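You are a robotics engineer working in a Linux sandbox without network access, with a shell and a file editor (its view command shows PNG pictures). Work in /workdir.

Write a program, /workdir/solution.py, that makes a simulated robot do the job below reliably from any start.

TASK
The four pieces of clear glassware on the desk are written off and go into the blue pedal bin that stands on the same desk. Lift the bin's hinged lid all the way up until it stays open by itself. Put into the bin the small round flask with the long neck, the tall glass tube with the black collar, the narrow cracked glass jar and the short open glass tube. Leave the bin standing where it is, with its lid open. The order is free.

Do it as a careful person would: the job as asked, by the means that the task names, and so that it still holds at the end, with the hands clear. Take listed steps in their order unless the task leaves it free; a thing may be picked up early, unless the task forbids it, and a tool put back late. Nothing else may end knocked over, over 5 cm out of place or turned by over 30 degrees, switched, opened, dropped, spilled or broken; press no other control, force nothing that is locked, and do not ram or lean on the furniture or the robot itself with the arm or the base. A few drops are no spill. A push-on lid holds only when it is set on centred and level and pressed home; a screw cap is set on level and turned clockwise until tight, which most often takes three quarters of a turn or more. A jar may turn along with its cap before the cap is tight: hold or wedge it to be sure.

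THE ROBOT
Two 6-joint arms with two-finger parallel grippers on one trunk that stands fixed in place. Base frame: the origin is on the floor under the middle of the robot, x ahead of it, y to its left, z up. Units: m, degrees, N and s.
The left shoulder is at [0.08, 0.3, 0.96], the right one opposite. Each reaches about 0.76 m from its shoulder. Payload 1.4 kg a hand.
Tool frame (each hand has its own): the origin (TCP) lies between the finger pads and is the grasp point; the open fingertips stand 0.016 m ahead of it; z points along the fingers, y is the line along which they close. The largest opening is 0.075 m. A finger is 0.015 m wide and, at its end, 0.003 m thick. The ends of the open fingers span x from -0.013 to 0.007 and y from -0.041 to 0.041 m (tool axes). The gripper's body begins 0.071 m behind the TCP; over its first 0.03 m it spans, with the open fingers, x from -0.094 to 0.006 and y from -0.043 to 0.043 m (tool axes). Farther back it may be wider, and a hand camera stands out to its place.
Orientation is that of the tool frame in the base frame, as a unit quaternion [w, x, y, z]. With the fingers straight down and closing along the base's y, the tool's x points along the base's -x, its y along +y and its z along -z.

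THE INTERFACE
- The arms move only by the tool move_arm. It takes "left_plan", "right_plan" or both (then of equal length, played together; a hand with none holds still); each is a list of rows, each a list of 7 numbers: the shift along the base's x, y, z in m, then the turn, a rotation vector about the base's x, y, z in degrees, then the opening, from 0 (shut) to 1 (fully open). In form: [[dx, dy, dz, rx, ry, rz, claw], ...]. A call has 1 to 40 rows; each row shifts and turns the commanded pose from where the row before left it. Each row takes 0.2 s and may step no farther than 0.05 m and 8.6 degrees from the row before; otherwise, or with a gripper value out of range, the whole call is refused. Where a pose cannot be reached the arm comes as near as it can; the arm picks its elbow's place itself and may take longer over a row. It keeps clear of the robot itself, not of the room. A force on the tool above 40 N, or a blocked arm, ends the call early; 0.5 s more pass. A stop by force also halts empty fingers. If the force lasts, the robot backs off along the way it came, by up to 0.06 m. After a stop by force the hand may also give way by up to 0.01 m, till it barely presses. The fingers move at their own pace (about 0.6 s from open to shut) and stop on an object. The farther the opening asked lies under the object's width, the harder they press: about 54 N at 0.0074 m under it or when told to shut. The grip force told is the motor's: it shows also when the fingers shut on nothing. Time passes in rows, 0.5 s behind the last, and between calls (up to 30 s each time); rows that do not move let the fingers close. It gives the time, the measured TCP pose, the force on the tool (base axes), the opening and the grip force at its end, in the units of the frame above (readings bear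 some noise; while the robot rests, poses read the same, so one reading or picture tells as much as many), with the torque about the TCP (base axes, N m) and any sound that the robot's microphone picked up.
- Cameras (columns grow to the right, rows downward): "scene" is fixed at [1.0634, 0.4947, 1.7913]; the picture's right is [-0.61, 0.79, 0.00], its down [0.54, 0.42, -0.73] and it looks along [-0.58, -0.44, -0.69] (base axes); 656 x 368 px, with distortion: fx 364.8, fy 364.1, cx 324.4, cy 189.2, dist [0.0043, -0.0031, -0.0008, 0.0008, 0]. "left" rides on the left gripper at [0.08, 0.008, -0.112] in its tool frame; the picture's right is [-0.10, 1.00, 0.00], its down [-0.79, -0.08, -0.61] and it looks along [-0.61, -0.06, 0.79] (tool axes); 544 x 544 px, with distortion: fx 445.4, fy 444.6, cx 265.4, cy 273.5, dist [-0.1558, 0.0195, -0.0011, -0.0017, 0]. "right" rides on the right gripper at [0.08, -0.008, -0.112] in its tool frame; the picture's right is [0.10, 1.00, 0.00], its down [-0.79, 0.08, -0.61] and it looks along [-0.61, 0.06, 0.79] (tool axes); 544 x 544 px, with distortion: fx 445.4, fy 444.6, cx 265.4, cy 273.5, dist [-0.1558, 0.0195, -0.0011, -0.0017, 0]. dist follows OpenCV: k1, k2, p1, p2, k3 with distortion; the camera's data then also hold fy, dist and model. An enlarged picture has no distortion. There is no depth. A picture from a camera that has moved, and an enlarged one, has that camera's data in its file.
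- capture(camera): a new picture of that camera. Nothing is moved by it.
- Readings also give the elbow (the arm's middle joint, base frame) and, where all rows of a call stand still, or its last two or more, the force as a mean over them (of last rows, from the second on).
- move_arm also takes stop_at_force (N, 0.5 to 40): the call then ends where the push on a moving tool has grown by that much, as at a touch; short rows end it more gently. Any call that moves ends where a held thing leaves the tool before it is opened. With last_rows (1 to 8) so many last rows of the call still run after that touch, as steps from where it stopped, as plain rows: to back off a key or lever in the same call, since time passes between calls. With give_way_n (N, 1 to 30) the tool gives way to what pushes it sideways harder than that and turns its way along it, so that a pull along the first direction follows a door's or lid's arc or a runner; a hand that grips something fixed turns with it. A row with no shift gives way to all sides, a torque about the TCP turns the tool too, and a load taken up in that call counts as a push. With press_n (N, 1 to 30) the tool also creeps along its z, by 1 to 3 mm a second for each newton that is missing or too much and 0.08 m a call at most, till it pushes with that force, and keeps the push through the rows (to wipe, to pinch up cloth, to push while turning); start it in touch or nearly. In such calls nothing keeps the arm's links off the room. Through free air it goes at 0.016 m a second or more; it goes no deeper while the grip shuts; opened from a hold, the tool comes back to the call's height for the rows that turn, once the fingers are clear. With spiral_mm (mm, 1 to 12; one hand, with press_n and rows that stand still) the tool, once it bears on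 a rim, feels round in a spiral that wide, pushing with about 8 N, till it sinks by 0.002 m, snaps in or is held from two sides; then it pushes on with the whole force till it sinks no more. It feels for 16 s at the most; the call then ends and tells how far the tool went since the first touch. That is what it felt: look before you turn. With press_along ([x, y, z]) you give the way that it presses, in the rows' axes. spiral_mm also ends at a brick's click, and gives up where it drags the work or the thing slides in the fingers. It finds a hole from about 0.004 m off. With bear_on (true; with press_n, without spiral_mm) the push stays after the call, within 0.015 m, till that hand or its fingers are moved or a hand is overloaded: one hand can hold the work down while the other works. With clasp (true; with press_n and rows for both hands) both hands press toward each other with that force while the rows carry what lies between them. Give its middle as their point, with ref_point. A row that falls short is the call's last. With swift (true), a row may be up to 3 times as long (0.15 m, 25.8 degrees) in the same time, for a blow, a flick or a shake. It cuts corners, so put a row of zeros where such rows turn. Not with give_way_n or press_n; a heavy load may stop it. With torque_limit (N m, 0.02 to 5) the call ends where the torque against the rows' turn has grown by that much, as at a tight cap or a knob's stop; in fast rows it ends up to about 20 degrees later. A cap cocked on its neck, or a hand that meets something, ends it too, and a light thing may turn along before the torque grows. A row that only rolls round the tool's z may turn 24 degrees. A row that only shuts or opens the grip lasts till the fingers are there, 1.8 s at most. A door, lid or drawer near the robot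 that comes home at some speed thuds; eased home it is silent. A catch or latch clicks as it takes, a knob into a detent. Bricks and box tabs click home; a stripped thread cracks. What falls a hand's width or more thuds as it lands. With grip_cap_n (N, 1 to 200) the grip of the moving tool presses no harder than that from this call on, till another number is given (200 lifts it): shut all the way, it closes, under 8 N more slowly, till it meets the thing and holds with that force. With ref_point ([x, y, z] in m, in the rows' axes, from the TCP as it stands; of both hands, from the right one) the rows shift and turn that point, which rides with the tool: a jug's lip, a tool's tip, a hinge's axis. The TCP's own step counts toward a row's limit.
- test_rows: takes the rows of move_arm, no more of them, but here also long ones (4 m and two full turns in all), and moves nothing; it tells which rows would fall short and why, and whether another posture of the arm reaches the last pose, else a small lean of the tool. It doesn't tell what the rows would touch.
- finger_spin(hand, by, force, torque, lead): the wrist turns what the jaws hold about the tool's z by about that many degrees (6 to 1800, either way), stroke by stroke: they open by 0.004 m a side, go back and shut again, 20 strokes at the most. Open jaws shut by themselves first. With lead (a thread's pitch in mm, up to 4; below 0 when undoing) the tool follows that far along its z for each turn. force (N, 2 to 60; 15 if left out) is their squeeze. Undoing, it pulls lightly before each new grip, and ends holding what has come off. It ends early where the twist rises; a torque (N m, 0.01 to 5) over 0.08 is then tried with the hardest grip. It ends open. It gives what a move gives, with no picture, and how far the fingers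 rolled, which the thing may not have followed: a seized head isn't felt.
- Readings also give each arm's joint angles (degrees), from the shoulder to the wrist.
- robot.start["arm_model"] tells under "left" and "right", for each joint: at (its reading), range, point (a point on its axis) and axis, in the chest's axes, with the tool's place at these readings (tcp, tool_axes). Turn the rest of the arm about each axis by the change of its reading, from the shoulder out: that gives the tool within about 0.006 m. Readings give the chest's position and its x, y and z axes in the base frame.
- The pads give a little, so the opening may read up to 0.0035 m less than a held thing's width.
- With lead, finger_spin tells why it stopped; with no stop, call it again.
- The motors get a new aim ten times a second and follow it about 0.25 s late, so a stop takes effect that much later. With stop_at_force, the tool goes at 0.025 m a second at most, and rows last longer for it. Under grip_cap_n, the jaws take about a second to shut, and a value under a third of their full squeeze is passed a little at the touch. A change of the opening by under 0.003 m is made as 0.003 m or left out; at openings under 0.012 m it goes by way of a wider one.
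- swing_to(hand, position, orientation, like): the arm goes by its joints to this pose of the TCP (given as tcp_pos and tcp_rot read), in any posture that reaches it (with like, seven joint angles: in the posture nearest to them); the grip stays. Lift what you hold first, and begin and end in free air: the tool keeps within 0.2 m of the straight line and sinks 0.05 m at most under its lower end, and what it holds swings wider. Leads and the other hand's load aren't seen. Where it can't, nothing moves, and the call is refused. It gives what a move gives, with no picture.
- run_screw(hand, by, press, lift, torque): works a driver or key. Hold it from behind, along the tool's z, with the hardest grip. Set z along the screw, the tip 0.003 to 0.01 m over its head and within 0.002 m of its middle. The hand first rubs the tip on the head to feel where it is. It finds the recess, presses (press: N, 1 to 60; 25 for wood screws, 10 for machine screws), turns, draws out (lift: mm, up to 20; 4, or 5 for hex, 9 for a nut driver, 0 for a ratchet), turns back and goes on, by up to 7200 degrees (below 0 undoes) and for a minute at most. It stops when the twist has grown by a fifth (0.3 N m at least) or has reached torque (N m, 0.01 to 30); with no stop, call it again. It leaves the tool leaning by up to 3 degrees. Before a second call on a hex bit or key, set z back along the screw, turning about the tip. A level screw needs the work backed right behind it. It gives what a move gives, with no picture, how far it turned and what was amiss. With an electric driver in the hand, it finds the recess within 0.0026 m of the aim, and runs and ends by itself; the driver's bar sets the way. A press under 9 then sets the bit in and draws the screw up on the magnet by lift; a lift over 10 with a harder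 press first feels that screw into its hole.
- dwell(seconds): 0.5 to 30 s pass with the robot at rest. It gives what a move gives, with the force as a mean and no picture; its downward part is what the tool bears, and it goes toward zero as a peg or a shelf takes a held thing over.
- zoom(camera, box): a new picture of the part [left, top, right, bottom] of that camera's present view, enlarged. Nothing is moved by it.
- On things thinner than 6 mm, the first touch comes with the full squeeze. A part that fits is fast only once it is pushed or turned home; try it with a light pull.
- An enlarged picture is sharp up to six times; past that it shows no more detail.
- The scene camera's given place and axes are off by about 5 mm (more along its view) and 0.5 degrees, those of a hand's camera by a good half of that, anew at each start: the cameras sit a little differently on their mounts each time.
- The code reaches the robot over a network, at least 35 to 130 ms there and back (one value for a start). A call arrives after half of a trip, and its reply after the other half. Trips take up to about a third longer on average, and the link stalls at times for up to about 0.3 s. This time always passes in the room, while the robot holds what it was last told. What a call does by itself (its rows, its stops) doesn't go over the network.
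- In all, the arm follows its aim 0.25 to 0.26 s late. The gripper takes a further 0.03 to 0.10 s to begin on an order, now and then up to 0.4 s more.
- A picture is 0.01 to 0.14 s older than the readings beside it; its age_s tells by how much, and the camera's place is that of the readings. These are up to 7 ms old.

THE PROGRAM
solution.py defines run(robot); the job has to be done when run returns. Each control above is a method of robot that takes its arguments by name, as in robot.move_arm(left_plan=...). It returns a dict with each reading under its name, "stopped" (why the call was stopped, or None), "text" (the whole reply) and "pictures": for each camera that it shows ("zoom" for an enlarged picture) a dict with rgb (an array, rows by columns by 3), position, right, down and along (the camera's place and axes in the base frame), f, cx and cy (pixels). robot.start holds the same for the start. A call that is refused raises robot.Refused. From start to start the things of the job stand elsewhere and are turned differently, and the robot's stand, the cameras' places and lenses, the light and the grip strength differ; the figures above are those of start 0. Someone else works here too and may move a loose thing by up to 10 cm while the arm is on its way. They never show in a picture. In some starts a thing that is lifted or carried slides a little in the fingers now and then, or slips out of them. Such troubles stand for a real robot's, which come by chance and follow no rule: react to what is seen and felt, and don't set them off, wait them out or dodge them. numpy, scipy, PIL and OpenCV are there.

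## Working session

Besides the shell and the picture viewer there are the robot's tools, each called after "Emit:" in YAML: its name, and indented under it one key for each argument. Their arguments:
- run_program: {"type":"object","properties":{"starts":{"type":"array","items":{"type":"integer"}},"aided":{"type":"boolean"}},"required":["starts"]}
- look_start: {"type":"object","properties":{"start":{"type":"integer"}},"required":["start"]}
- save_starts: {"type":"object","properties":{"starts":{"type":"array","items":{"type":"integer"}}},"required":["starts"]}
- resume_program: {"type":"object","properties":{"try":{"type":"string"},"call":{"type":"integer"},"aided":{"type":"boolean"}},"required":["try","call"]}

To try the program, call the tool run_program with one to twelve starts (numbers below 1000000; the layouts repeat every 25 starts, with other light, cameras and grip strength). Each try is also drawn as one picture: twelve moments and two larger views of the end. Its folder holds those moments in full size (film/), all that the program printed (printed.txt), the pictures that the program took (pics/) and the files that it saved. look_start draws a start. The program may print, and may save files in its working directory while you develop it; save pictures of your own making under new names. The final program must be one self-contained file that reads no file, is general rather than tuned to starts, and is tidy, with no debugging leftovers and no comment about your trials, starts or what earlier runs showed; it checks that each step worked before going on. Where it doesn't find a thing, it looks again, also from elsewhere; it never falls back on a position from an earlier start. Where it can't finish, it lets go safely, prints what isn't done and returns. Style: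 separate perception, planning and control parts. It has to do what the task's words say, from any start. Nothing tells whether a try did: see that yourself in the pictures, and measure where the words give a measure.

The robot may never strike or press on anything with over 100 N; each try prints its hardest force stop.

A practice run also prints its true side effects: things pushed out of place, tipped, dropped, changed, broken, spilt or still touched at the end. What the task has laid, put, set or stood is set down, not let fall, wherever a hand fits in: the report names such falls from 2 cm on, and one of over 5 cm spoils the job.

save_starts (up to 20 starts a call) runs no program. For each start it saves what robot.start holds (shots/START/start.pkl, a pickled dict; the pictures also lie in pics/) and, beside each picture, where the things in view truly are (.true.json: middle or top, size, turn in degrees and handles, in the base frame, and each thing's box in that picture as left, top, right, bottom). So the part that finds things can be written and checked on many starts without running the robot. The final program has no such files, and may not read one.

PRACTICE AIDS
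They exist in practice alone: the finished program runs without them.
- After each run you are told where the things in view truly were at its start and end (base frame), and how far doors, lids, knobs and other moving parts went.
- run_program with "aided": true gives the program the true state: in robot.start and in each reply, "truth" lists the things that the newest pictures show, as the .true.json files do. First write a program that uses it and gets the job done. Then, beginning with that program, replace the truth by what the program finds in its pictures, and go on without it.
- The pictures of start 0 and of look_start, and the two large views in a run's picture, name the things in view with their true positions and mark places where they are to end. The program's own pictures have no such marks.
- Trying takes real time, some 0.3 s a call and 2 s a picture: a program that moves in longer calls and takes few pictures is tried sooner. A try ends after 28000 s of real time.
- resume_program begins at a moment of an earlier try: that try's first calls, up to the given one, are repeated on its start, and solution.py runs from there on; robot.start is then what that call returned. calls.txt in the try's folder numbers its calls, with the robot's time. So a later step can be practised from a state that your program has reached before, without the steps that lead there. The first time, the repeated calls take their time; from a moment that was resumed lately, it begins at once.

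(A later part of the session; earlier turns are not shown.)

```bash
cd /workdir && sed -n 340,650p dev/p2.py
```

```text
def plan_lid_stroke(world, hand):
    bin_, body = world.bin, Body(hand, 0.0)
    angles = np.array([0, 0, 0, 12, 25, 40, 55, 70, 82, LID_STOP + 2.0])
    wish = np.array([35, -5, 90, 35, -15, 45, 45, -20, 0, -0.01, 0.235])
    tolerance = np.array([20, 12, 15, 25, 20, 30, 25, 20, 30, 0.04, 0.04])

    def measures(shapes):
        tcp, axes = stroke_poses(shapes, bin_, angles)
        tcp[:, 0], tcp[:, 1] = (ready_poses(shapes, bin_, away)[0] for away in (0.06, 0.0))
        q = joints_for(hand, tcp, axes)
        centres, radii = body.balls(q)
        lid = lid_gap(centres, bin_, angles[:, None]) - radii
        rest = np.minimum(world.things_gap(centres), world.desk_gap(centres)) - radii
        gaps = np.minimum(lid, rest)
        fingers = gaps[..., TIP_BALLS:2 * len(FINGER_BALLS)].min((1, 2))
        palm = np.minimum(gaps[..., 2 * len(FINGER_BALLS):].min(2),
                          self_gap(body, q, centres, radii)).min(1)
        return q, fingers, palm

    def cost(shapes):
        q, fingers, palm = measures(shapes)
        on_lid = LID_RADIUS - np.hypot(shapes[:, 9], shapes[:, 10] - LID_RADIUS)
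        return (2 * lack(fingers, 0.012) + lack(palm, 0.04) + 4 * lack(on_lid, 0.018)
                + overreach(q, 10).max(1) ** 2 / 10 + np.square((shapes - wish) / tolerance).sum(1))

    best, value = minimise(cost, wish, tolerance, size=120, rounds=25, first=600)
    q, fingers, palm = measures(best[None])
    if overreach(q).max() > 0 or fingers[0] < -0.007 or palm[0] < 0.015:
        return None
    return LidStroke(hand, best, value)


# ----------------------------------------------------------------------------
# Planning: grasps, the way down into the bin, and the routes that join them
# ----------------------------------------------------------------------------

PAD = np.array([-0.002, 0.0, 0.007])        # middle of the fingertips' pads
STAND_OFF = 0.06
LIFT = 0.035
DEPTH_WEIGHT, WANTED_GAP, FLARE = 0.005, 0.010, 0.6


@dataclass(frozen=True)
class Hold:
    """How a piece sits between the fingertips."""
    slant: float            # of its free end from the fingers' direction, towards the camera
    overhang: float = 0.007     # of its held end beyond the pads' middle
    by_foot: bool = False

    def load(self, kind):
        free = turn_about(1, self.slant)[:, 2]
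        end = PAD - self.overhang * free
        return Piece(kind, end, free) if self.by_foot else Piece(kind, end + kind.length * free, -free)

    def body(self, hand, kind):
        height = self.overhang if self.by_foot else kind.length - self.overhang
        return Body(hand, 2 * kind.radius(height), self.load(kind))


def overhang_of(load):
    """How far a piece in the tool frame reaches beyond the pads' middle with its held end."""
    height = (PAD - load.foot) @ load.axis
    return min(height, load.kind.length - height)


def frame_round(axis):
    """Axes whose z is `axis`."""
    across = unit(np.cross([0.3, 0.9, 0.3], axis))
    return np.stack([across, np.cross(axis, across), axis], -1)


def grasp_pose(load, middle, axis, spin):
    """Tool poses, spun about a piece with this middle and axis, that hold it as `load`."""
    axes = frame_round(axis) @ turn_about(2, spin) @ frame_round(load.axis).T
    return middle - axes @ load.middle, axes


def held(piece, tcp, axes):
    """The piece in the frame of a tool at this pose."""
    return piece.moved(-axes.T @ tcp, axes.T)


@dataclass(frozen=True, eq=False)
class Grasp:
    hand: str
    hold: Hold
    axes: np.ndarray
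    cost: float

    def pose(self, piece, back=0.0):
        """The tool's pose for the piece as last seen, drawn `back` along the fingers."""
        load = self.hold.load(piece.kind)
        axes = Rotation.from_rotvec(np.cross(self.axes @ load.axis, piece.axis)).as_matrix() @ self.axes
        return piece.middle - axes @ load.middle - back * axes[:, 2], axes


def best_approach(world, hand, piece, load):
    """Axes and cost of the best tool pose round a piece that sits as `load`; None if there is none."""
    others, body = world.without(piece.kind), Body(hand)
    tcp, axes = grasp_pose(load, piece.middle, piece.axis, np.arange(0, 360, 4))
    way = [tcp - share * STAND_OFF * axes[..., 2] for share in (0.0, 0.5, 1.0)] + [tcp + LIFT * UP]
    q = joints_for(hand, np.stack(way, 1), axes[:, None])
    reached = overreach(q, 3).max(1) == 0
    if not reached.any():
        return None
    q, axes = q[reached], axes[reached]
    centres, radii = body.balls(q)
    desk = others.desk_gap(centres) - radii + 0.005
    desk[..., :2 * len(FINGER_BALLS)] += 0.01
    rest = np.minimum(others.things_gap(centres), lid_gap(centres, world.bin, world.bin.lid)) - radii
    own = (piece_gap(centres, piece) - radii)[..., 2 * len(FINGER_BALLS):]
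    gaps = np.minimum(np.minimum(desk, rest).min((1, 2)), own.min((1, 2)) + 0.015)
    costs = lack(gaps, 0.04) + overreach(q, 14).max(1) ** 2 / 40 + np.square(q[:, 0, 4:] / 70).sum(1)
    best = costs.argmin()
    return (axes[best], costs[best]) if gaps[best] > 0.012 else None


def plan_grasp(world, hand, piece, hold):
    """The best way to take a piece off the desk in this hold; None if there is none."""
    approach = best_approach(world, hand, piece, hold.load(piece.kind))
    return approach and Grasp(hand, hold, *approach)


def plan_placing(world, body, spot):
    """The tool pose that stands the load on this spot; None if there is none."""
    approach = best_approach(world, body.hand, spot, body.load)
    return approach and (spot.middle - approach[0] @ body.load.middle, approach[0])


def refine_path(residuals, knots, stiffness, between=4):
    """Damped Gauss-Newton for a smooth joint path whose postures each have their own residuals."""
    count = len(knots)
    marks = np.linspace(0, count - 1, between * (count - 1) + 1)
    blend = np.maximum(1 - np.abs(marks[:, None] - np.arange(count)), 0)
    steps = np.kron(np.diff(np.eye(count), axis=0), np.diag(stiffness))
    smooth = steps.T @ steps

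    def total(knots):
        return np.square(residuals(blend @ knots)).sum() + knots.ravel() @ smooth @ knots.ravel()

    damping, cost = 0.05, total(knots)
    for _ in range(60):
        values = residuals(blend @ knots + np.vstack([np.zeros(6), 0.01 * np.eye(6)])[:, None])
        slopes = np.einsum("mk,imr->kimr", blend, (values[1:] - values[0]) / 0.01).reshape(knots.size, -1)
        normal, gradient = smooth + slopes @ slopes.T, slopes @ values[0].ravel() + smooth @ knots.ravel()
        for _ in range(8):
            trial = knots - np.linalg.solve(normal + damping * np.eye(knots.size), gradient).reshape(-1, 6)
            if (value := total(trial)) < cost:
                break
            damping *= 4
        else:
            break
        knots, cost, gain, damping = trial, value, cost - value, damping / 3
        if gain < 1e-4 * cost:
            break
    return blend @ knots


def funnel_gaps(bin_, body, q):
    """Clearance of each ball of an arm whose tool has to keep within a funnel over the bin's mouth."""
    centres, radii = body.balls(q)
    local = bin_.to_local(centres)
    out, over = np.hypot(local[..., 0], local[..., 1]), local[..., 2] - BIN_HEIGHT
    inside, flare = MOUTH_RADIUS - out, np.maximum(over, 0)
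    funnel = np.where(inside > 0, np.hypot(inside, flare), flare + FLARE * inside)
    wall = corner_gap(np.maximum(out - BIN_RADIUS, inside), over)
    gaps = np.where(np.arange(len(radii)) < len(body.tool_balls()), funnel, wall)
    return np.minimum(gaps, lid_gap(centres, bin_, bin_.lid) - 0.01) - radii


def lowest_point(body, q):
    """The middle of the load's lower end, and the height of its lowest point."""
    tcp, axes = tool_pose(body.hand, q)
    middle, axis, kind = tcp + axes @ body.load.middle, axes @ body.load.axis, body.load.kind
    end = middle - np.sign(axis[..., 2:]) * axis * kind.length / 2
    return end, end[..., 2] - kind.radius(0.0) * np.hypot(axis[..., 0], axis[..., 1])


@dataclass(frozen=True, eq=False)
class Descent:
    path: np.ndarray        # from over the mouth to the place of release
    shortfall: float        # of the load from the bin's floor
    gap: float

    @property
    def cost(self):
        return 250 * self.shortfall + lack(self.shortfall, 0.0) + 10 * lack(self.gap, 0.006)


def plan_descent(bin_, body, roll, taken=()):
    """Lower the load as near to the bin's floor as the arm gets, clear of the places `taken`.

    The hand's camera stands out most, so the postures are spaced evenly by its height.
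    """
    floor, top = bin_.foot[2] + BIN_FLOOR, bin_.foot[2] + BIN_HEIGHT + 0.035
    stiffness = np.array([0.4, 0.22, 0.16, 0.2, 0.2, 0.12])

    def camera_height(q):
        tcp, axes = tool_pose(body.hand, q)
        return (tcp + axes @ CAMERA_PLACE)[..., 2]

    def residuals(q, at_top, at_floor, *more):
        end, level = lowest_point(body, q)
        squeeze = np.logaddexp(0, (WANTED_GAP - funnel_gaps(bin_, body, q)) / 0.004)
        limits = np.maximum(JOINT_LOW + 1.5 - q, 0) + np.maximum(q - JOINT_HIGH + 1.5, 0)
        crowding = [np.maximum(0.06 - norm((end - place)[..., :2]), 0) / 0.012 for place in taken]
        aims = stack(at_top * (level - top) / 0.003, at_floor * (level - floor) / DEPTH_WEIGHT,
                     *(at_floor * part for part in crowding), *more)
        return np.concatenate([squeeze, 3 * limits, aims], -1)

    swing = bearing(body.hand, bin_.foot)
    ends = [refine_path(lambda q: residuals(q, 1 - low, low, *np.moveaxis(q - seed, -1, 0) / 25), seed[None], stiffness)[0]
            for low, seed in enumerate(np.array([[swing, 25, 40, 65, 0, roll], [swing, 63, 35, 60, 0, roll]]))]
    share = np.linspace(0, 1, 45)
    heights = np.interp(share ** 0.8, [0, 1], camera_height(np.array(ends)))
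    between = (share > 0) & (share < 1)
    path = refine_path(lambda q: residuals(q, share == 0, share == 1, between * (camera_height(q) - heights) / 0.006),
                       np.linspace(*ends, 12), stiffness)
    dense = np.linspace(path[:-1], path[1:], 3)
    return Descent(path, max(lowest_point(body, path[-1])[1] - floor, 0.0), funnel_gaps(bin_, body, dense).min())


def descent_rolls(body):
    """Rolls of the wrist from which a way down is sought, the likeliest first."""
    if abs(body.load.axis[2]) > 0.8:
        return -110.0, 110.0
    return (45.0, -45.0) if body.hand == "left" else (-45.0, 45.0)


def best_descent(bin_, body, taken=()):
    return min((plan_descent(bin_, body, roll, taken) for roll in descent_rolls(body)),
               key=lambda descent: descent.cost)


def holds_for(piece):
    """The holds worth trying, each with a cost for how little of the piece it covers or shows."""
    ends = (False,) if piece.upright or piece.kind is FLASK else (False, True)
    slants = (10.0, 30.0, 45.0, 60.0, 75.0) if piece.upright else (45.0, 60.0, 75.0)
    return {Hold(slant, overhang, by_foot): cost + (slant > 70) for slant in slants for by_foot in ends
            for overhang, cost in ((0.007, 3.5), (0.018, 1.5), (0.032, 0.0))}


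def free_spots(world, piece):
    """Places on the piece's side of the bin where it could stand, each with a cost."""
    foot, others = world.bin.foot, world.without(piece.kind)
    side = np.sign(piece.middle[1] - foot[1])
    for x in (-0.1, -0.08, -0.055, -0.03):
        for y in np.arange(0.2, 0.36, 0.025):
            spot = Piece(piece.kind, foot + [x, side * y, 0.0])
            room = others.things_gap(spot.middle)
            if room > 0.06:
                yield spot, lack(room, 0.1) / 4 + lack(x, -0.06) / 16


@dataclass(frozen=True, eq=False)
class Route:
    kind: Kind
    grasp: Grasp
    cost: float
    spot: Piece = None      # where the piece is first stood, to be taken anew from there


class Router:
    """Chooses the hand and hold that get a piece deepest into the bin."""
    STAGING_COST = 7.0
    REACH = 0.66            # from an arm's foot to the bin's middle

    def __init__(self):
        self.bin, self.descents = None, {}

    def descent_cost(self, bin_, hand, kind, hold):
        if self.bin is None or norm(bin_.foot - self.bin.foot) > 0.015:
            self.bin, self.descents = replace(bin_, lid=LID_STOP), {}
        key = hand, kind, hold.slant, hold.overhang
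        if key not in self.descents:
            body = hold.body(hand, kind)
            self.descents[key] = plan_descent(self.bin, body, descent_rolls(body)[0]).cost
        return self.descents[key]

    def plan(self, worlds, piece):
        """The cheapest route for a piece, and by how much it misses the best conceivable one."""
        bin_, kind, holds = worlds["left"].bin, piece.kind, holds_for(piece)
        spans = {hand: norm((bin_.foot - arm_base(hand))[:2]) for hand in HANDS}
        endings = {(hand, hold): cost + self.descent_cost(bin_, hand, kind, hold)
                   for hand in HANDS if spans[hand] <= max(self.REACH, min(spans.values()))
                   for hold, cost in holds.items()}
        grasps = [plan_grasp(worlds[hand], hand, piece, hold) for hand in HANDS for hold in holds]
        grasps = sorted(filter(None, grasps), key=lambda grasp: grasp.cost + holds[grasp.hold])
        routes = [Route(kind, grasp, grasp.cost + endings[grasp.hand, grasp.hold])
                  for grasp in grasps if (grasp.hand, grasp.hold) in endings]
        for (hand, hold), ending in sorted(endings.items(), key=lambda item: item[1]):
            if not hold.by_foot and all(ending + self.STAGING_COST < route.cost for route in routes):
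                routes += self.staged(worlds, piece, grasps, hand, hold, ending + self.STAGING_COST)
        best = min(routes, key=lambda route: route.cost, default=None)
        return best, best.cost - min(endings.values()) if best else np.inf

    @staticmethod
    def staged(worlds, piece, grasps, hand, hold, cost):
        """The best route, if any, by a spot from which `hand` can take the piece in this hold."""
        spots = [(spot, extra + regrasp.cost) for spot, extra in free_spots(worlds[hand], piece)
                 if (regrasp := plan_grasp(worlds[hand], hand, spot, hold))]
        for spot, extra in sorted(spots, key=lambda pair: pair[1])[:4]:
            for grasp in grasps:
                put = plan_grasp(worlds[grasp.hand], grasp.hand, spot, grasp.hold)
                if put and not grasp.hold.by_foot:
                    return [Route(piece.kind, grasp, cost + extra + grasp.cost + put.cost, spot)]
        return []
```

```bash
cd /workdir && cat dev/p1.py
```

```text
# ----------------------------------------------------------------------------
# Perception: pictures and outlines
# ----------------------------------------------------------------------------

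class View:
    """A picture with its camera, and the colour channels that outlines are sought in."""

    def __init__(self, picture):
        self.rgb = np.asarray(picture["rgb"], np.float32)
        self.place = np.array(picture["position"], float)
        self.axes = Rotation.from_matrix(
            np.column_stack([picture[key] for key in ("right", "down", "along")])).as_matrix()
        self.focal = np.array([picture["f"], picture.get("fy") or picture["f"]])
        self.centre = np.array([picture["cx"], picture["cy"]])
        self.distortion = np.zeros(5) if picture.get("dist") is None else picture["dist"]
        self.hidden = np.zeros(self.rgb.shape[:2], np.uint8)
        self.channels = {}

    def move(self, shift, turn=np.eye(3)):
        self.place, self.axes = turn @ self.place + shift, turn @ self.axes

    def project(self, points):
        local = (points - self.place) @ self.axes
        depth = np.maximum(local[..., 2], 0.01)
        x, y = (np.clip(local[..., i] / depth, -1.3, 1.3) for i in (0, 1))
        k1, k2, p1, p2, k3 = self.distortion
        r = x * x + y * y
        gain = 1 + r * (k1 + r * (k2 + r * k3)) + 2 * p1 * y + 2 * p2 * x
        return stack(x * gain + p2 * r, y * gain + p1 * r) * self.focal + self.centre

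    def pixel_size(self, points):
        return norm(points - self.place) / self.focal[0]

    def shows(self, points):
        return np.isfinite(self.sample("shade", 1, points))

    def hide(self, centres, radii):
        """Ignore the part of the picture that the hull of these balls covers."""
        circle = ring(12)[:, :2] @ self.axes[:, :2].T
        pixels = self.project(centres[:, None] + (radii[:, None, None] + 0.002) * circle)
        cv2.fillConvexPoly(self.hidden, cv2.convexHull(pixels.reshape(-1, 2).astype(np.int32)), 1)

    def channel(self, name, blur):
        """`blue` marks the bin, `tint` the greenish glass and `shade` what is dark."""
        blur = max(round(2 * blur) / 2, 0.8)
        if (name, blur) not in self.channels:
            smooth = cv2.GaussianBlur(self.rgb, (0, 0), blur)
            if name == "blue":
                pixels = self.rgb[::4, ::4].reshape(-1, 3)
                white = np.median(pixels[pixels[:, 0] >= np.percentile(pixels[:, 0], 85)], axis=0)
                image = smooth @ ([-0.5, -0.5, 1.0] / (white + 1))
            elif name == "tint":
                image = np.log(smooth + 8) @ [-0.45, 1.0, -0.55]
            else:
                image = -np.log(smooth.max(2) + 8)
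            self.channels[name, blur] = np.where(self.hidden, np.nan, image).astype(np.float32)
        return self.channels[name, blur]

    def sample(self, name, blur, points):
        """Channel values at these points; NaN where they are out of sight."""
        pixels = self.project(points).astype(np.float32)
        values = cv2.remap(self.channel(name, blur), pixels.reshape(-1, pixels.shape[-2], 2), None,
                           cv2.INTER_LINEAR, borderMode=cv2.BORDER_CONSTANT, borderValue=np.nan)
        return values.reshape(pixels.shape[:-1])

    def step(self, name, width, points, inward):
        """Rise of a channel across edges, over `width` pixels to either side."""
        reach = width * self.pixel_size(points)[..., None] * inward
        return (self.sample(name, 0.6 * width, points + reach)
                - self.sample(name, 0.6 * width, points - reach))

    def nearest_step(self, name, least, points, inward):
        """Where a channel rises most near these edge points; NaN where it rises by under `least`."""
        offsets = np.linspace(-6, 6, 49)[:, None] * self.pixel_size(points)
        line = points + offsets[..., None] * inward
        rise = self.step(name, 1.2, line, inward)
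        peak = np.nan_to_num(rise).argmax(0)
        sound = (rise.max(0) > least) & (peak > 0) & (peak < len(line) - 1)
        return np.where(sound[:, None], line[peak, np.arange(len(points))], np.nan)

    def ridge(self, name, width, points, across):
        """How far a channel stands out along lines, above both of their sides."""
        reach = width * self.pixel_size(points)[..., None] * across
        on, left, right = (self.sample(name, 0.4 * width, points + s * reach) for s in (0, -1, 1))
        return on - np.maximum(left, right)


def ring(count):
    angles = np.linspace(0, 2 * np.pi, count, endpoint=False)
    return stack(np.cos(angles), np.sin(angles), 0.0)


def facing(eye, foot, axis):
    """Unit vectors across an axis, towards and beside the eye; the eye's distance and height."""
    height = np.einsum("...i,...i", eye - foot, axis)[..., None]
    toward = eye - foot - height * axis
    distance = norm(toward)[..., None]
    return toward / distance, np.cross(axis, toward / distance), distance, height


def silhouette(eye, foot, axis, heights, radii, slopes=0.0):
    """Points on both flanks of a solid of revolution, with their inward directions."""
    toward, beside, distance, level = facing(eye, foot, axis)
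    cosine = np.clip((radii + slopes * (level - heights)) / distance, -1, 1)[..., None]
    toward, beside, foot, axis = (v[..., None, :] for v in (toward, beside, foot, axis))
    outward = np.stack([cosine * toward + s * np.sqrt(1 - cosine ** 2) * beside for s in (-1, 1)])
    points = foot + heights[:, None] * axis + radii[:, None] * outward
    inward = unit(np.multiply(slopes, np.ones_like(radii))[:, None] * axis - outward)
    return np.concatenate(points, -2), np.concatenate(inward, -2)


def arc(eye, foot, axis, height, radius, angles):
    """Points on a circle about an axis (angle 0 is nearest the eye), with directions across it."""
    toward, beside, _, _ = facing(eye, foot, axis)
    cosine, sine = np.cos(angles)[:, None], np.sin(angles)[:, None]
    toward, beside = toward[..., None, :], beside[..., None, :]
    points = (foot + height * axis)[..., None, :] + radius * (cosine * toward + sine * beside)
    return points, unit(np.cross(points - eye, cosine * beside - sine * toward))


def backing(rise, full, limit=np.inf):
    """How well measured rises bear out an outline, from -1 to 1; 0 where nothing is seen."""
    return np.nan_to_num(np.clip(rise / full, -1, 1) * (np.abs(rise) < limit))


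# ----------------------------------------------------------------------------
# Perception: glassware
# ----------------------------------------------------------------------------

GLASS_SKIN = 0.0005         # the glass reaches this far beyond where its tint sets in


def glass_score(view, kind, foot, axis, width, heights=None, full=0.03):
    """Agreement of the picture with such pieces: tinted flanks, two bright rims, the collar."""
    heights = np.linspace(0.06, 0.97, 12) * kind.length if heights is None else heights
    flank = silhouette(view.place, foot, axis, heights, kind.radius(heights), kind.slope(heights))
    flanks = backing(view.step("tint", width, *flank), full, 0.14)
    on_collar = np.tile((heights > kind.collar[0]) & (heights < kind.collar[1]), 2)
    if on_collar.any():
        dark = view.step("shade", width, *(part[..., on_collar, :] for part in flank))
        flanks[..., on_collar] = 1.5 * backing(dark, 13 * full)
    angles = np.linspace(0, 2 * np.pi, max(16, len(heights)), endpoint=False)
    rims = [backing(view.ridge("tint", 1.6 * width, *arc(view.place, foot, axis, *rim, angles)), 0.83 * full)
            for rim in kind.rims]
    return 0.5 * flanks.mean(-1) + 0.25 * (rims[0] + rims[1]).mean(-1)


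def contour_score(view, kind, foot, axis, heights):
    """How sharply the brightness changes along the glass's very outside, and not beyond it."""
    points, inward = silhouette(view.place, foot, axis, heights, kind.radius(heights) + GLASS_SKIN,
                                kind.slope(heights))
    pixel = view.pixel_size(points)[..., None] * inward
    on, *off = (np.abs(view.step("shade", 1.2, points - out * pixel, inward)) for out in (0, 2.5, 4.5))
    return np.nan_to_num(np.tanh((on - np.maximum(*off)) / 0.12)).mean(-1)


def fit_piece(view, guess, shifts, tilts, pivot):
    """The piece near `guess` that fits the picture best, and its score for the part in sight.

    The rows of `shifts` and `tilts` are the doubts about its place and about its axis, which
    turns round the height `pivot`.
    """
    kind, pixel = guess.kind, view.pixel_size(guess.at(pivot))

    def poses(p):
        axis = unit(guess.axis + p[..., len(shifts):] @ tilts)
        return guess.at(pivot) + p[..., :len(shifts)] @ shifts - pivot * axis, axis

    def search(score, start, scatter):
        steps, _ = minimise(lambda z: 0.008 * np.square(start + z @ scatter).sum(1)
                            - score(*poses(start + z @ scatter)),
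                            0 * start, np.ones(len(start)), size=60, rounds=9, first=700)
        return start + steps @ scatter

    def scatter(along, across):
        """The doubt that is left along and across the line of sight."""
        sight = unit(guess.at(pivot) - view.place)
        moves = np.vstack([np.hstack([shifts / along, np.cross(shifts, sight) / across, 0 * shifts]),
                           np.hstack([0 * tilts, 0 * tilts, np.cross(tilts, sight) / (15 * across)])])
        return np.linalg.cholesky(np.linalg.inv(np.eye(len(moves)) + moves @ moves.T)).T

    best = search(lambda *pose: glass_score(view, kind, *pose, 0.003 / pixel),
                  np.zeros(len(shifts) + len(tilts)), scatter(1.0, 1.0))
    heights = np.linspace(0.04, 0.97, 36) * kind.length
    in_sight = view.shows(Piece(kind, *poses(best)).at(heights))
    if in_sight.sum() < 6:
        return guess, 0.0
    heights, width = np.linspace(*heights[in_sight][[0, -1]], 32), max(0.0011 / pixel, 1.5)
    best = search(lambda *pose: glass_score(view, kind, *pose, width, heights, 0.05), best, scatter(0.005, 0.003))
    if pixel < 0.001:
        best = search(lambda *pose: glass_score(view, kind, *pose, width, heights, 0.05)
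                      + 0.6 * contour_score(view, kind, *pose, heights), best, scatter(0.01, 0.0007))
    score = glass_score(view, kind, *poses(best[None]), width, heights)[0]
    return Piece(kind, *poses(best)), score / (0.5 + 0.25 * in_sight[[0, -1]].sum())


def fit_resting(view, guess, spread, tilt):
    """Fit a piece on the desk; `spread` is the doubt along x, y and z, `tilt` that of its axis."""
    tilts = np.radians(tilt) * np.linalg.svd(guess.axis[None])[2][1:]
    return fit_piece(view, guess, np.diag(spread), tilts, 0.7 * guess.kind.length)


def fit_held(view, guess, tcp, axes):
    """Fit a piece between a tool's pads, where it can slide along itself and swing."""
    across, normal = np.cross(guess.axis, axes[:, 1]), axes[:, 1]
    return fit_piece(view, guess, np.array([0.008 * guess.axis, 0.003 * across, 0.0008 * normal]),
                     np.array([0.06 * across, 0.015 * normal]), (tcp - guess.foot) @ guess.axis)


def resting_poses(kind, places, lying):
    """Feet and axes of pieces that stand, or lie in any direction, at these places."""
    if not lying:
        return places, np.broadcast_to(UP, places.shape)
    belly, radius = max(kind.profile, key=lambda ring: ring[1])
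    droop = np.arcsin((radius - kind.radius(kind.length)) / (kind.length - belly))
    axes = np.cos(droop) * ring(36) - np.sin(droop) * UP
    feet = places[:, None] + radius * UP - belly * axes - (kind.length / 2 - belly) * axes * [1, 1, 0]
    return feet.reshape(-1, 3), np.tile(axes, (len(places), 1))


def find_pieces(view, kinds, low, high, bin_, lying=False):
    """Scored candidates for pieces on the desk between the corners `low` and `high`."""
    pitch = 0.008 if lying else 0.005
    x, y = np.meshgrid(np.arange(low[0], high[0], pitch), np.arange(low[1], high[1], pitch))
    places = stack(x.ravel(), y.ravel(), bin_.foot[2])
    places = places[view.shows(places + 0.03 * UP) & (norm(places - bin_.foot) > BIN_RADIUS)]
    found = []
    for kind in kinds if len(places) else ():
        feet, axes = resting_poses(kind, places, lying)
        width = 0.8 * pitch / view.pixel_size(places.mean(0))
        scores = np.concatenate([glass_score(view, kind, feet[i:i + 4000], axes[i:i + 4000], width)
                                 for i in range(0, len(feet), 4000)])
        for _ in range(4 if lying else 3):
            guess = Piece(kind, feet[scores.argmax()], axes[scores.argmax()])
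            if scores.max() > 0.2:
                found.append(fit_resting(view, guess, (pitch, pitch, 0.003), 5.0 if lying else 0.5))
            scores[norm(feet - guess.foot) < 0.025] = -1.0
    return found


def distinct(candidates, least):
    """The best-scored pieces, no two of one kind or in one place."""
    chosen = {}
    for piece, score in sorted(candidates, key=lambda pair: -pair[1]):
        if score >= least and piece.kind not in chosen and all(
                norm(piece.middle - other.middle) > 0.04 for other in chosen.values()):
            chosen[piece.kind] = piece
    return chosen


# ----------------------------------------------------------------------------
# Perception: the bin
# ----------------------------------------------------------------------------

def body_outline(eye, foot, axis):
    """The edges of the bin's blue body (flanks, band, plinth), with directions into the blue."""
    heights = np.linspace(0.04, BAND_FOOT - 0.01, 20)
    angles = np.linspace(-0.85, 0.85, 20) * np.arccos(BODY_RADIUS / facing(eye, foot, axis)[2].min())
    flanks = silhouette(eye, foot, axis, heights, np.full(len(heights), BODY_RADIUS))
    band, down = arc(eye, foot, axis, BAND_FOOT, BODY_RADIUS + 0.0005, angles)
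    plinth, under = arc(eye, foot, axis, PLINTH_TOP, BODY_RADIUS + 0.0005, angles)
    return np.concatenate([flanks[0], band, plinth], -2), np.concatenate([flanks[1], down, -under], -2)


def body_score(view, foot, axis, width, full=0.15):
    """Agreement of the picture with the bin's body: blue flanks, and dark rings at both ends."""
    points, inward = body_outline(view.place, foot, axis)
    edges = backing(view.step("blue", width, points, inward), full)
    edges[..., 40:] *= view.step("shade", width, points[..., 40:, :], inward[..., 40:, :]) < 0.2
    return edges.mean(-1)


def mouth_outline(eye, foot, axis):
    """The inner edge of the open bin's rim as seen from above, with directions into the dark."""
    spokes = unit(np.cross(axis[..., None, :], ring(90)))
    points = (foot + BIN_HEIGHT * axis)[..., None, :] + MOUTH_RADIUS * spokes
    return points, unit(np.cross(np.cross(axis[..., None, :], spokes), points - eye))


def mouth_score(view, foot, axis, width):
    return backing(view.step("shade", width, *mouth_outline(view.place, foot, axis)), 0.6).mean(-1)


Edge = namedtuple("Edge", "outline score channel least_rise")
BODY_EDGE = Edge(body_outline, body_score, "blue", 0.05)
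MOUTH_EDGE = Edge(mouth_outline, mouth_score, "shade", 0.25)


def fit_bin_foot(view, desk):
    """Where the bin stands on the desk, and the score of that fit."""
    x, y = np.meshgrid(np.arange(0.45, 0.9, 0.005), np.arange(-0.6, 0.6, 0.005))
    feet = stack(x.ravel(), y.ravel(), desk)
    feet = feet[norm((feet - view.place)[:, :2]) > 0.3]
    wall = arc(view.place, feet, UP, 0.3, BODY_RADIUS, np.linspace(-1, 1, 7))[0]
    feet = feet[np.argsort(-backing(view.sample("blue", 2.0, wall), 0.25).mean(1))[:3000]]
    best, cost = minimise(lambda p: -body_score(view, stack(*p.T, desk), UP, 1.2, full=0.3),
                          feet[body_score(view, feet, UP, 1.6).argmax(), :2], [0.003, 0.003],
                          size=48, rounds=8)
    return np.array([*best, desk]), -cost


def lid_score(view, foot, headings, angles, width):
    """Agreement of the picture with the lid's blue outline and the black tab, pedal and hinge."""
    def placed(local):
        return foot + apply(turn_about(2, headings), local)

    shell = np.vstack([radius * ring(32) + [0.0, -BIN_RADIUS, height] for radius, height in LID_RINGS])
    lid, compass = placed(lid_to_bin(shell, angles)), ring(24)[:, :2]
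    edge = np.take_along_axis(lid, (view.project(lid) @ compass.T).argmax(1)[..., None], 1)
    score = backing(view.step("blue", width, edge, -compass @ view.axes[:, :2].T), 0.3).mean(1)
    across = np.array([-0.06, -0.03, -0.015, 0.0, 0.015, 0.03, 0.06])
    for black_part in (lid_to_bin(stack(across, 0.01 - TAB_END, 0.005), angles),
                       stack(across, -0.155, 0.035),
                       stack(across, np.sqrt(0.127 ** 2 - across ** 2), BAND_FOOT - 0.008)):
        shade = view.sample("shade", 1.0, placed(black_part))
        contrast = shade[:, 1:-1] - np.maximum(shade[:, :1], shade[:, -1:])
        score += 0.12 * np.maximum(backing(contrast, 0.6).mean(1), 0)
    return score


def fit_lid(views, bin_):
    """The bin with the heading and lid angle that the pictures show, and the score of that fit."""
    def cost(p, reach):
        scores = [lid_score(view, bin_.foot, p[:, :1], p[:, 1:], reach / view.pixel_size(bin_.foot + HINGE))
                  for view in views]
        return 0.003 * np.abs(p[:, 0] - bin_.heading) - sum(scores)

    headings, angles = np.meshgrid(bin_.heading + np.arange(-40, 41, 5), np.arange(0, 100, 2.5))
    grid = stack(headings.ravel(), angles.ravel())
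    best, value = minimise(lambda p: cost(p, 0.004), grid[cost(grid, 0.008).argmin()], [3, 2],
                           size=48, rounds=8)
    return replace(bin_, heading=best[0], lid=float(np.clip(best[1], 0, LID_STOP))), -value


# The outline of an open finger as its hand's camera sees it, in millimetres: the far edge of
# the pad as (x, z), and the outer edge of the front face as (y from the pad, z).
PAD_EDGE = np.array([(-4.6, 15), (-9.2, 10), (-17.3, 1), (-24.9, -11), (-32.6, -24), (-42.3, -37)])
OUTER_EDGE = np.array([(3.4, 15), (4.5, 9), (5.8, 2), (7.3, -8), (10.9, -18), (14.9, -27), (19.8, -39)])


def mount_error(view, tcp, axes, opening):
    """How far a hand camera sits from its stated place (tool axes), from where its fingers show."""
    points, inward = [], []
    for side in (-1, 1):
        pad = stack(PAD_EDGE[:, 0], 0.0, PAD_EDGE[:, 1]), side
        outer = stack(5.0, side * OUTER_EDGE[:, 0], OUTER_EDGE[:, 1]), -side
        for corners, sign in (pad, outer):
            corners = corners / 1000 + [0.0, side * opening / 2 - 0.0005, 0.0]
            across = unit(np.cross(corners[1:] - CAMERA_PLACE, np.diff(corners, axis=0)))
            across *= sign * np.sign(across[:, 1:2])
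            points += [corners[:-1] + share * np.diff(corners, axis=0) for share in (0.25, 0.75)]
            inward += [across, across]
    points, inward = np.vstack(points), np.vstack(inward) @ axes.T

    def score(errors, width):
        edges = tcp + (points - errors[:, None]) @ axes.T
        return backing(view.step("shade", width, edges, inward), 1.5).mean(1)

    best = np.zeros(3)
    for width, spread in ((5.0, 0.003), (1.5, 0.001)):
        best, _ = minimise(lambda errors: 200 * np.square(errors).sum(1) - score(errors, width),
                           best, np.full(3, spread), size=60, rounds=10, first=400)
    return best


def reading_error(hand, q, offsets):
    """Shift and turn that take the tool's pose as read at `q` to its true pose."""
    (read, read_axes), (tcp, axes) = tool_pose(hand, q), tool_pose(hand, q + offsets)
    turn = axes @ read_axes.T
    return tcp - turn @ read, turn


class Calibration:
    """Kalman filter for the offsets of both arms' joint readings and for the bin's foot."""
    JOINT_DOUBT = (0.7, 0.6, 0.8, 2.0, 1.5, 3.0)
    DRIFT = 0.25                # of each offset from one posture to the next
    FOOT = np.arange(12, 15)

    def __init__(self):
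        self.mean = np.append(np.zeros(14), DESK_Z)
        self.covariance = np.diag(np.square(2 * self.JOINT_DOUBT + (0.0, 0.0, 0.002)))

    @staticmethod
    def joints_of(hand):
        return 6 * HANDS.index(hand) + np.arange(6)

    @property
    def foot(self):
        return self.mean[self.FOOT]

    def offsets(self, hand):
        return self.mean[self.joints_of(hand)]

    def place_bin(self, foot, doubt):
        self.mean[self.FOOT] = foot
        self.covariance[self.FOOT[:2], self.FOOT[:2]] += doubt ** 2

    def observe(self, view, hand, q, edge):
        """Take in a hand camera's uncorrected view of an edge of the bin; False if it does not show."""
        used = np.concatenate([self.joints_of(hand), self.FOOT])
        self.covariance[used[:6], used[:6]] += self.DRIFT ** 2
        prior, doubt = self.mean[used], self.covariance[np.ix_(used, used)]

        def bin_as_read(states):
            shift, turn = reading_error(hand, q, states[..., :6])
            back = np.swapaxes(turn, -1, -2)
            return apply(back, states[..., 6:] - shift), back[..., 2]

        root = np.linalg.cholesky(doubt + np.diag(np.square([0.3] * 6 + [0.003] * 3)))
        best, spread = np.zeros(9), 1.0
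        for width in (7.0, 3.0):
            best, _ = minimise(lambda z: 0.006 * np.square(z).sum(1)
                               - edge.score(view, *bin_as_read(prior + z @ root.T), width),
                               best, np.full(9, spread), size=90, rounds=12, first=600)
            spread = 0.25
        state, nudges = prior + root @ best, np.diag(0.01 * np.sqrt(np.diag(doubt)))
        for _ in range(3):
            points, inward = edge.outline(view.place, *bin_as_read(np.vstack([state, state + nudges])))
            seen = view.nearest_step(edge.channel, edge.least_rise, points[0], inward[0])
            misses = np.einsum("...i,...i", seen - points, inward) / view.pixel_size(points)
            found = np.abs(misses[0]) < 4
            slopes = ((misses[0] - misses[1:]) / np.diag(nudges)[:, None]).T[found]
            noise = np.diag(9 + 9 * misses[0, found] ** 2)
            gain = self.covariance[:, used] @ slopes.T @ np.linalg.inv(slopes @ doubt @ slopes.T + noise)
            mean = self.mean + gain @ (misses[0, found] + slopes @ (state - prior))
            state = mean[used]
        self.dbg = int(found.sum()), int((np.abs(misses[0]) < 2).sum()), int(view.shows(points[0]).sum())
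        if (np.abs(misses[0]) < 2).sum() < max(15, 0.5 * view.shows(points[0]).sum()):
            return False
        self.mean, self.covariance = mean, self.covariance - gain @ slopes @ self.covariance[used]
        return True
```

```bash
cd /workdir && cat dev/p1b.py dev/load.py; ls runs; ls runs/019_start10; grep -v "fit#\|slide err\|watch" runs/019_start10/printed.txt | cut -c1-230
```

```text
# ----------------------------------------------------------------------------
# Perception: the robot's cameras
# ----------------------------------------------------------------------------

def read_pose(reading, hand):
    w, x, y, z = reading[hand + "_tcp_rot"]
    return np.array(reading[hand + "_tcp_pos"]), Rotation.from_quat([x, y, z, w]).as_matrix()


class Eyes:
    """Takes pictures, and keeps the estimate of the bin and of the cameras' errors."""

    def __init__(self, robot):
        self.robot = robot
        start = robot.start
        self.mounts = {hand: mount_error(View(start["pictures"][hand]), *read_pose(start, hand),
                                         start[hand + "_opening"]) for hand in HANDS}
        self.calibration = Calibration()
        self.scene = None           # the latest picture of the scene camera
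        self.scene_foot = None      # the bin's foot as that camera places it
        self.heading = self.lid = 0.0

    @property
    def bin(self):
        return Bin(self.calibration.foot, self.heading, self.lid)

    def take(self, camera):
        return View(self.robot.capture(camera=camera)["pictures"][camera])

    def watch_bin(self, other_views=()):
        """Follow the bin and its lid in the scene camera; gives how far the bin has moved."""
        view = self.take("scene")
        foot, score = fit_bin_foot(view, DESK_Z)
        if score < 0.15:
            raise Failed("the scene camera does not show the bin")
        moved = 0.0 if self.scene_foot is None else norm(foot - self.scene_foot)
        if self.scene_foot is None:
            self.calibration.place_bin(foot, 0.012)
            self.scene_foot = foot
        elif moved > 0.0025:
            self.calibration.place_bin(self.bin.foot + foot - self.scene_foot, 0.001 + 0.05 * moved)
            self.scene_foot = foot
        view.move(self.bin.foot - foot)
        self.scene = view
        seen, score = fit_lid([view, *other_views], self.bin)
        if score > 0.2:
            self.heading, self.lid = seen.heading, seen.lid
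        return moved

    def raw_view(self, arm):
        """The hand camera's picture, placed by the arm's readings, with an empty hand masked out."""
        view, (tcp, axes) = self.take(arm.hand), read_pose(arm.reading, arm.hand)
        view.move(axes @ self.mounts[arm.hand])
        balls = arm.body.tool_balls()[:2 * len(FINGER_BALLS)]
        for finger in () if arm.load else (balls[0::2], balls[1::2]):
            view.hide(tcp + finger[:, :3] @ axes.T, finger[:, 3] - 0.002)
        view.hidden[int(0.76 * len(view.hidden)):] = 1
        return view

    def corrected(self, view, arm):
        view.move(*reading_error(arm.hand, arm.read_joints, self.calibration.offsets(arm.hand)))
        return view

    def hand_view(self, arm):
        return self.corrected(self.raw_view(arm), arm)

    def sight_bin(self, arm, edge=BODY_EDGE):
        """Refine the calibration from this hand's view of the bin; gives the view, or None."""
        view = self.raw_view(arm)
        if self.calibration.observe(view, arm.hand, arm.read_joints, edge):
            return self.corrected(view, arm)
        return None

    @staticmethod
    def resting_piece(view, piece, spread):
        """The piece as this view shows it near its expected place; None if it is not there."""
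        seen, score = fit_resting(view, piece, spread, 1.2 if piece.upright else 6.0)
        return seen if score > 0.2 else None

    def held_piece(self, arm):
        """How the hand's piece sits now, in the tool frame; None if the picture does not tell."""
        view, (tcp, axes) = self.hand_view(arm), arm.pose
        piece, fits = arm.load.moved(tcp, axes), []
        outward = piece.axis * np.sign((piece.middle - tcp) @ piece.axis)
        for slid in (0.0, 0.012, 0.024, 0.036, -0.012):
            fits.append(fit_held(view, piece.moved(slid * outward), tcp, axes))
            if fits[-1][1] > 0.5:
                break
        seen, score = max(fits, key=lambda fit: fit[1])
        return held(seen, tcp, axes) if score > 0.36 else None

    def scan(self, kinds, lying=False):
        """Candidates for these pieces from enlarged scene pictures of the desk round the bin."""
        found = []
        for y in (-0.48, -0.24, 0.0, 0.24):
            low, high = self.bin.foot + [-0.15, y - 0.01, 0.0], self.bin.foot + [0.25, y + 0.25, 0.0]
            view = self.overview(low - 0.03 * UP, high + 0.17 * UP)
            found += find_pieces(view, kinds, low, high, self.bin, lying)
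        return found

    def overview(self, low, high):
        """The scene camera's picture, enlarged round the box between two corners."""
        corners = stack(*np.meshgrid(*zip(low, high))).reshape(-1, 3)
        pixels = np.clip(self.scene.project(corners), 0, self.scene.rgb.shape[1::-1])
        box = [int(edge) for edge in (*pixels.min(0), *pixels.max(0))]
        if min(box[2] - box[0], box[3] - box[1]) < 20:
            return self.scene
        view = View(self.robot.zoom(camera="scene", box=box)["pictures"]["zoom"])
        view.move(self.bin.foot - self.scene_foot)
        return view
import pickle,glob,sys,time,json
exec(open('/workdir/dev/p0.py').read()+open('/workdir/dev/p1.py').read()+open('/workdir/dev/p1b.py').read()+open('/workdir/dev/p2.py').read())
np.set_printoptions(precision=3,suppress=True,linewidth=170)
NAMES={'volumetric flask':FLASK,'viscometer tube':TALL_TUBE,'cracked jar':JAR,'corrosion tube':SHORT_TUBE}
def load(run):
    D=pickle.load(open(f'/workdir/runs/{run}/data.pkl','rb'))
    for e in D['log']: e['pic']['rgb']=cv2.imdecode(e['pic']['rgb'],1)
    T=D['truth'];D['bin']=Bin(np.array([*T['broken glass bin']['centre'][:2],DESK_Z]))
    D['pieces']=[Piece(k,np.array([*T[n]['centre'][:2],DESK_Z])) for n,k in NAMES.items() if n in T]
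    return D
def montage(ims,cols,path,w=None):
    if w: ims=[cv2.resize(i,(w,int(i.shape[0]*w/i.shape[1])),interpolation=cv2.INTER_AREA) for i in ims]
    H=max(i.shape[0] for i in ims);W=max(i.shape[1] for i in ims);M=np.zeros((H*-(-len(ims)//cols),W*cols,3),np.uint8)
    for k,i in enumerate(ims): M[k//cols*H:k//cols*H+i.shape[0],k%cols*W:k%cols*W+i.shape[1]]=i if i.ndim==3 else i[...,None]
    cv2.imwrite(path,M)
def bgr(e): return np.ascontiguousarray(e['pic']['rgb'][...,::-1])
def pose_of(r,h):
    w,x,y,z=r[h+'_tcp_rot'];return np.array(r[h+'_tcp_pos']),Rotation.from_quat([x,y,z,w]).as_matrix()
def hand_view(e,opening=None):
    v=View(e['pic']);h=e['cam'];tcp,R=pose_of(e['reading'],h);balls=Body(h,e['reading'][h+'_opening']).tool_balls()[:2*len(FINGER_BALLS)]
    for k in(0,1): v.hide(tcp+balls[k::2,:3]@R.T,balls[k::2,3])
    return v,joints_for(h,tcp,R)
def mounts(s):
    S=pickle.load(open(f'/workdir/shots/{s}/start.pkl','rb'));return {h:mount_error(View(S['pictures'][h]),*pose_of(S,h),S[h+'_opening']) for h in HANDS}
def hand_view(e,M):
    v=View(e['pic']);h=e['cam'];tcp,R=pose_of(e['reading'],h);v.move(R@M[h]);balls=Body(h,e['reading'][h+'_opening']).tool_balls()[:2*len(FINGER_BALLS)]
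    for k in(0,1): v.hide(tcp+balls[k::2,:3]@R.T,balls[k::2,3])
    v.hidden[410:]=1
    return v,joints_for(h,tcp,R)
def calibrated(s):
    D=load(f'015_start{s}');c=Calibration();c.place_bin(D['bin'].foot,.0003);M=mounts(s)
    for e in D['log']:
        if e['tag']=='bin':
            v,q=hand_view(e,M);c.observe(v,e["cam"],q,BODY_EDGE)
    for e in D['log']:
        if e['cam'] in HANDS:
            v,q=hand_view(e,M);v.move(*reading_error(e['cam'],q,c.offsets(e['cam'])));e['view']=v
    return D
def layout(s):
    t=json.load(open(f'/workdir/shots/{s}/pics/000_scene.true.json'))['things']
    b=[x for x in t if x['name']=='broken glass bin'][0]
    return Bin(np.array([*b['centre'][:2],DESK_Z])),tuple(Piece(NAMES[x['name']],np.array([*x['centre'][:2],DESK_Z])) for x in t if x['name'] in NAMES)
def world_of(b,ps,h): return World(b,ps,arm_rods(Body(other_hand(h)),PARKED))
def views(run):
    L=pickle.load(open(f'/workdir/runs/{run}/log.pkl','rb'))
    for e in L:
        if 'view' in e:
            v=View.__new__(View);v.__dict__=e['view']
            if v.rgb.ndim<3: v.rgb=cv2.imdecode(v.rgb,1)
            v.rgb=v.rgb.astype(np.float32);e['view']=v
    return L
def dots(im,v,P,col=(0,0,255),r=1,S=1):
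    for u in v.project(P): cv2.circle(im,tuple(((u+.5)*S-.5).round().astype(int).tolist()),r,col,-1)
def img(v): return np.ascontiguousarray(v.rgb[...,::-1].astype(np.uint8))
002_start1
004_start3
005_start3
006_start3
007_start3
008_start3
009_start3
010_start3
011_start3
012_start3
013_start3
014_start3
015_start0
015_start1
015_start2
015_start4
015_start5
015_start6
016_start3
017_start0
018_start2
018_start3
019_start0
019_start10
calls.txt
film
film.png
log.pkl
pics
printed.txt
solution.py
   found [('cr', 0.68), ('fl', 0.66), ('ta', 0.54), ('sh', 0.51), ('sh', 0.51), ('sh', 0.46), ('cr', 0.36)] missing []
   bin l blue True (33, 33, 39) [-0.5 -0.   0.1  0.7  0.6  5.9] [651, 38, 730]
   bin l blue True (35, 31, 36) [-0.7  0.3  0.1  0.3  0.5  6. ] [652, 38, 730]
   bin l blue True (23, 20, 33) [-0.5  0.  -0.4  0.9  1.6  6.3] [646, 37, 729]
   bin r blue True (41, 41, 41) [-0.4  0.1  0.2  0.6  0.7  2.2] [647, 39, 729]
   bin r blue True (32, 32, 34) [-1.3 -0.1  0.2  0.4 -0.7  1.4] [646, 40, 729]
   bin r blue True (33, 33, 37) [-1.4  0.1  0.5  0.2 -1.3  1.3] [646, 42, 730]
LID right call 21 t 94
   shut 0.0 29.3 fric [0.24 0.42 0.33 0.32 0.34 0.12] [-0.04  0.01  0.1  -0.07 -0.12 -0.05]
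ROUTE cracked jar left Hold(slant=60.0, overhang=0.007, by_foot=False) None call 36 t 194
   bin l shade False (24, 19, 67) [-0.  -0.  -0.4  0.9  1.6  6.3] [646, 42, 730]
   bin l shade True (46, 42, 59) [ 0.3  0.4 -0.2  0.5  1.9  6. ] [644, 46, 729]
   shut 0.034 30.4 fric [0.15 0.51 0.36 0.33 0.3  0.28] [-0.14  0.06  0.05 -0.3  -0.18 -0.14]
   load open 34.0 30.0 over 6 top [-4, 0, -4] slant 60 side 0
   load open 34.0 29.7 over 6 top [-4, 0, -4] slant 60 side 0
   LOW crack h 60 plan 50 miss [1, -1, 15] gap [55 43 54] [-5, -1, 2] q [-23.  66.  26.  39. -23. -31.] F [2.8, -1.4, 1.9] err [-2, -1, 1] tilt 13
ROUTE short tube left Hold(slant=60.0, overhang=0.007, by_foot=False) None call 77 t 396
   shut 0.0348 30.0 fric [0.22 0.56 0.6  0.59 0.26 0.41] [ 0.03 -0.1   0.11 -0.34 -0.2   0.06]
   load open 34.8 29.6 over 3 top [-2, 0, -3] slant 61 side -1
   load open 34.8 29.9 over 3 top [-3, 0, -2] slant 61 side -0
Trouble: the left arm stopped: stopped in row 2 (left hand): the arm was blocked (forearm on something outside); the commanded pose is now the measured one
   load open 34.6 29.8 over 4 top [-3, 0, -2] slant 60 side -0
   load open 34.6 30.0 over 4 top [-4, -1, -1] slant 61 side -0
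   LOW short h 68 plan 58 miss [3, 4, 11] gap [55 43 54] [-6, -5, 2] q [-24.  67.  24.  42.  24.  34.] F [8.8, -3.0, 3.1] err [-3, -7, 2] tilt 14
ROUTE flask right Hold(slant=30.0, overhang=0.032, by_foot=False) [ 0.544 -0.204  0.729] call 136 t 702
   shut 0.0135 31.0 fric [0.12 0.5  0.46 0.56 0.42 0.17] [ 0.2   0.26 -0.23  0.21  0.15  0.15]
   load open 13.5 30.5 over 32 top [-19, 0, -26] slant 31 side 0
   load open 13.5 30.4 over 31 top [-18, 1, -25] slant 31 side 0
   LOW flask h -2 plan 4 miss [-1, 0, -2] gap [43 42 38] [-169, -152, -146] q [11. 33. 93. 24. -0.  0.] F [1.4, 0.0, 0.9] err [1, -2, -4] tilt 0
ROUTE flask left Hold(slant=60.0, overhang=0.007, by_foot=False) None call 161 t 799
   shut 0.0135 30.4 fric [0.14 0.76 0.39 0.34 0.2  0.24] [-0.08 -0.23  0.19 -0.23 -0.06  0.02]
   load open 13.5 31.0 over 11 top [-9, -1, -6] slant 57 side 0
   load open 13.5 30.9 over 11 top [-10, 0, -6] slant 57 side 0
   LOW flask h 35 plan 31 miss [1, -1, 14] gap [55 54 43] [-5, 3, 4] q [-23.  65.  28.  36. -23. -31.] F [1.5, -2.7, 1.3] err [2, -1, -1] tilt 11
ROUTE tall tube with the collar right Hold(slant=60.0, overhang=0.032, by_foot=False) [ 0.544 -0.204  0.729] call 207 t 1009
   shut 0.0292 30.7 fric [0.16 0.72 0.48 0.45 0.26 0.29] [ 0.28 -0.05 -0.24  0.41  0.41  0.16]
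   load open 29.2 30.1 over 36 top [-32, -1, -16] slant 61 side 0
   load open 29.2 30.5 over 38 top [-36, 0, -13] slant 63 side 0
   LOW tall  h 0 plan 4 miss [5, 0, 11] gap [38 37 43] [-183, -174, -171] q [ 12.  24. 130. -40.   1.   1.] F [-2.0, -0.6, 5.9] err [0, -3, -1] tilt 2
ROUTE tall tube with the collar left Hold(slant=60.0, overhang=0.007, by_foot=False) None call 239 t 1114
   shut 0.0308 30.1 fric [0.1  1.02 0.8  0.52 0.21 0.31] [-0.05 -0.12 -0.19  0.11  0.02 -0.14]
   load open 30.8 29.7 over 5 top [-4, -1, -4] slant 59 side -0
   load open 30.8 30.1 over 6 top [-5, -1, -3] slant 60 side 0
   LOW tall  h 26 plan 23 miss [0, -1, 12] gap [55 54 43] [-3, 4, 5] q [-24.  65.  29.  34.  22.  26.] F [4.9, -1.4, 0.9] err [-5, -5, 2] tilt 10
{'cracked jar': 0.061, 'short tube': 0.069, 'flask': 0.036, 'tall tube with the collar': 0.026} 94.0
calls 278 {'move_arm': 1075, 'capture': 107, 'zoom': 7} cpu 108 t 1296
```

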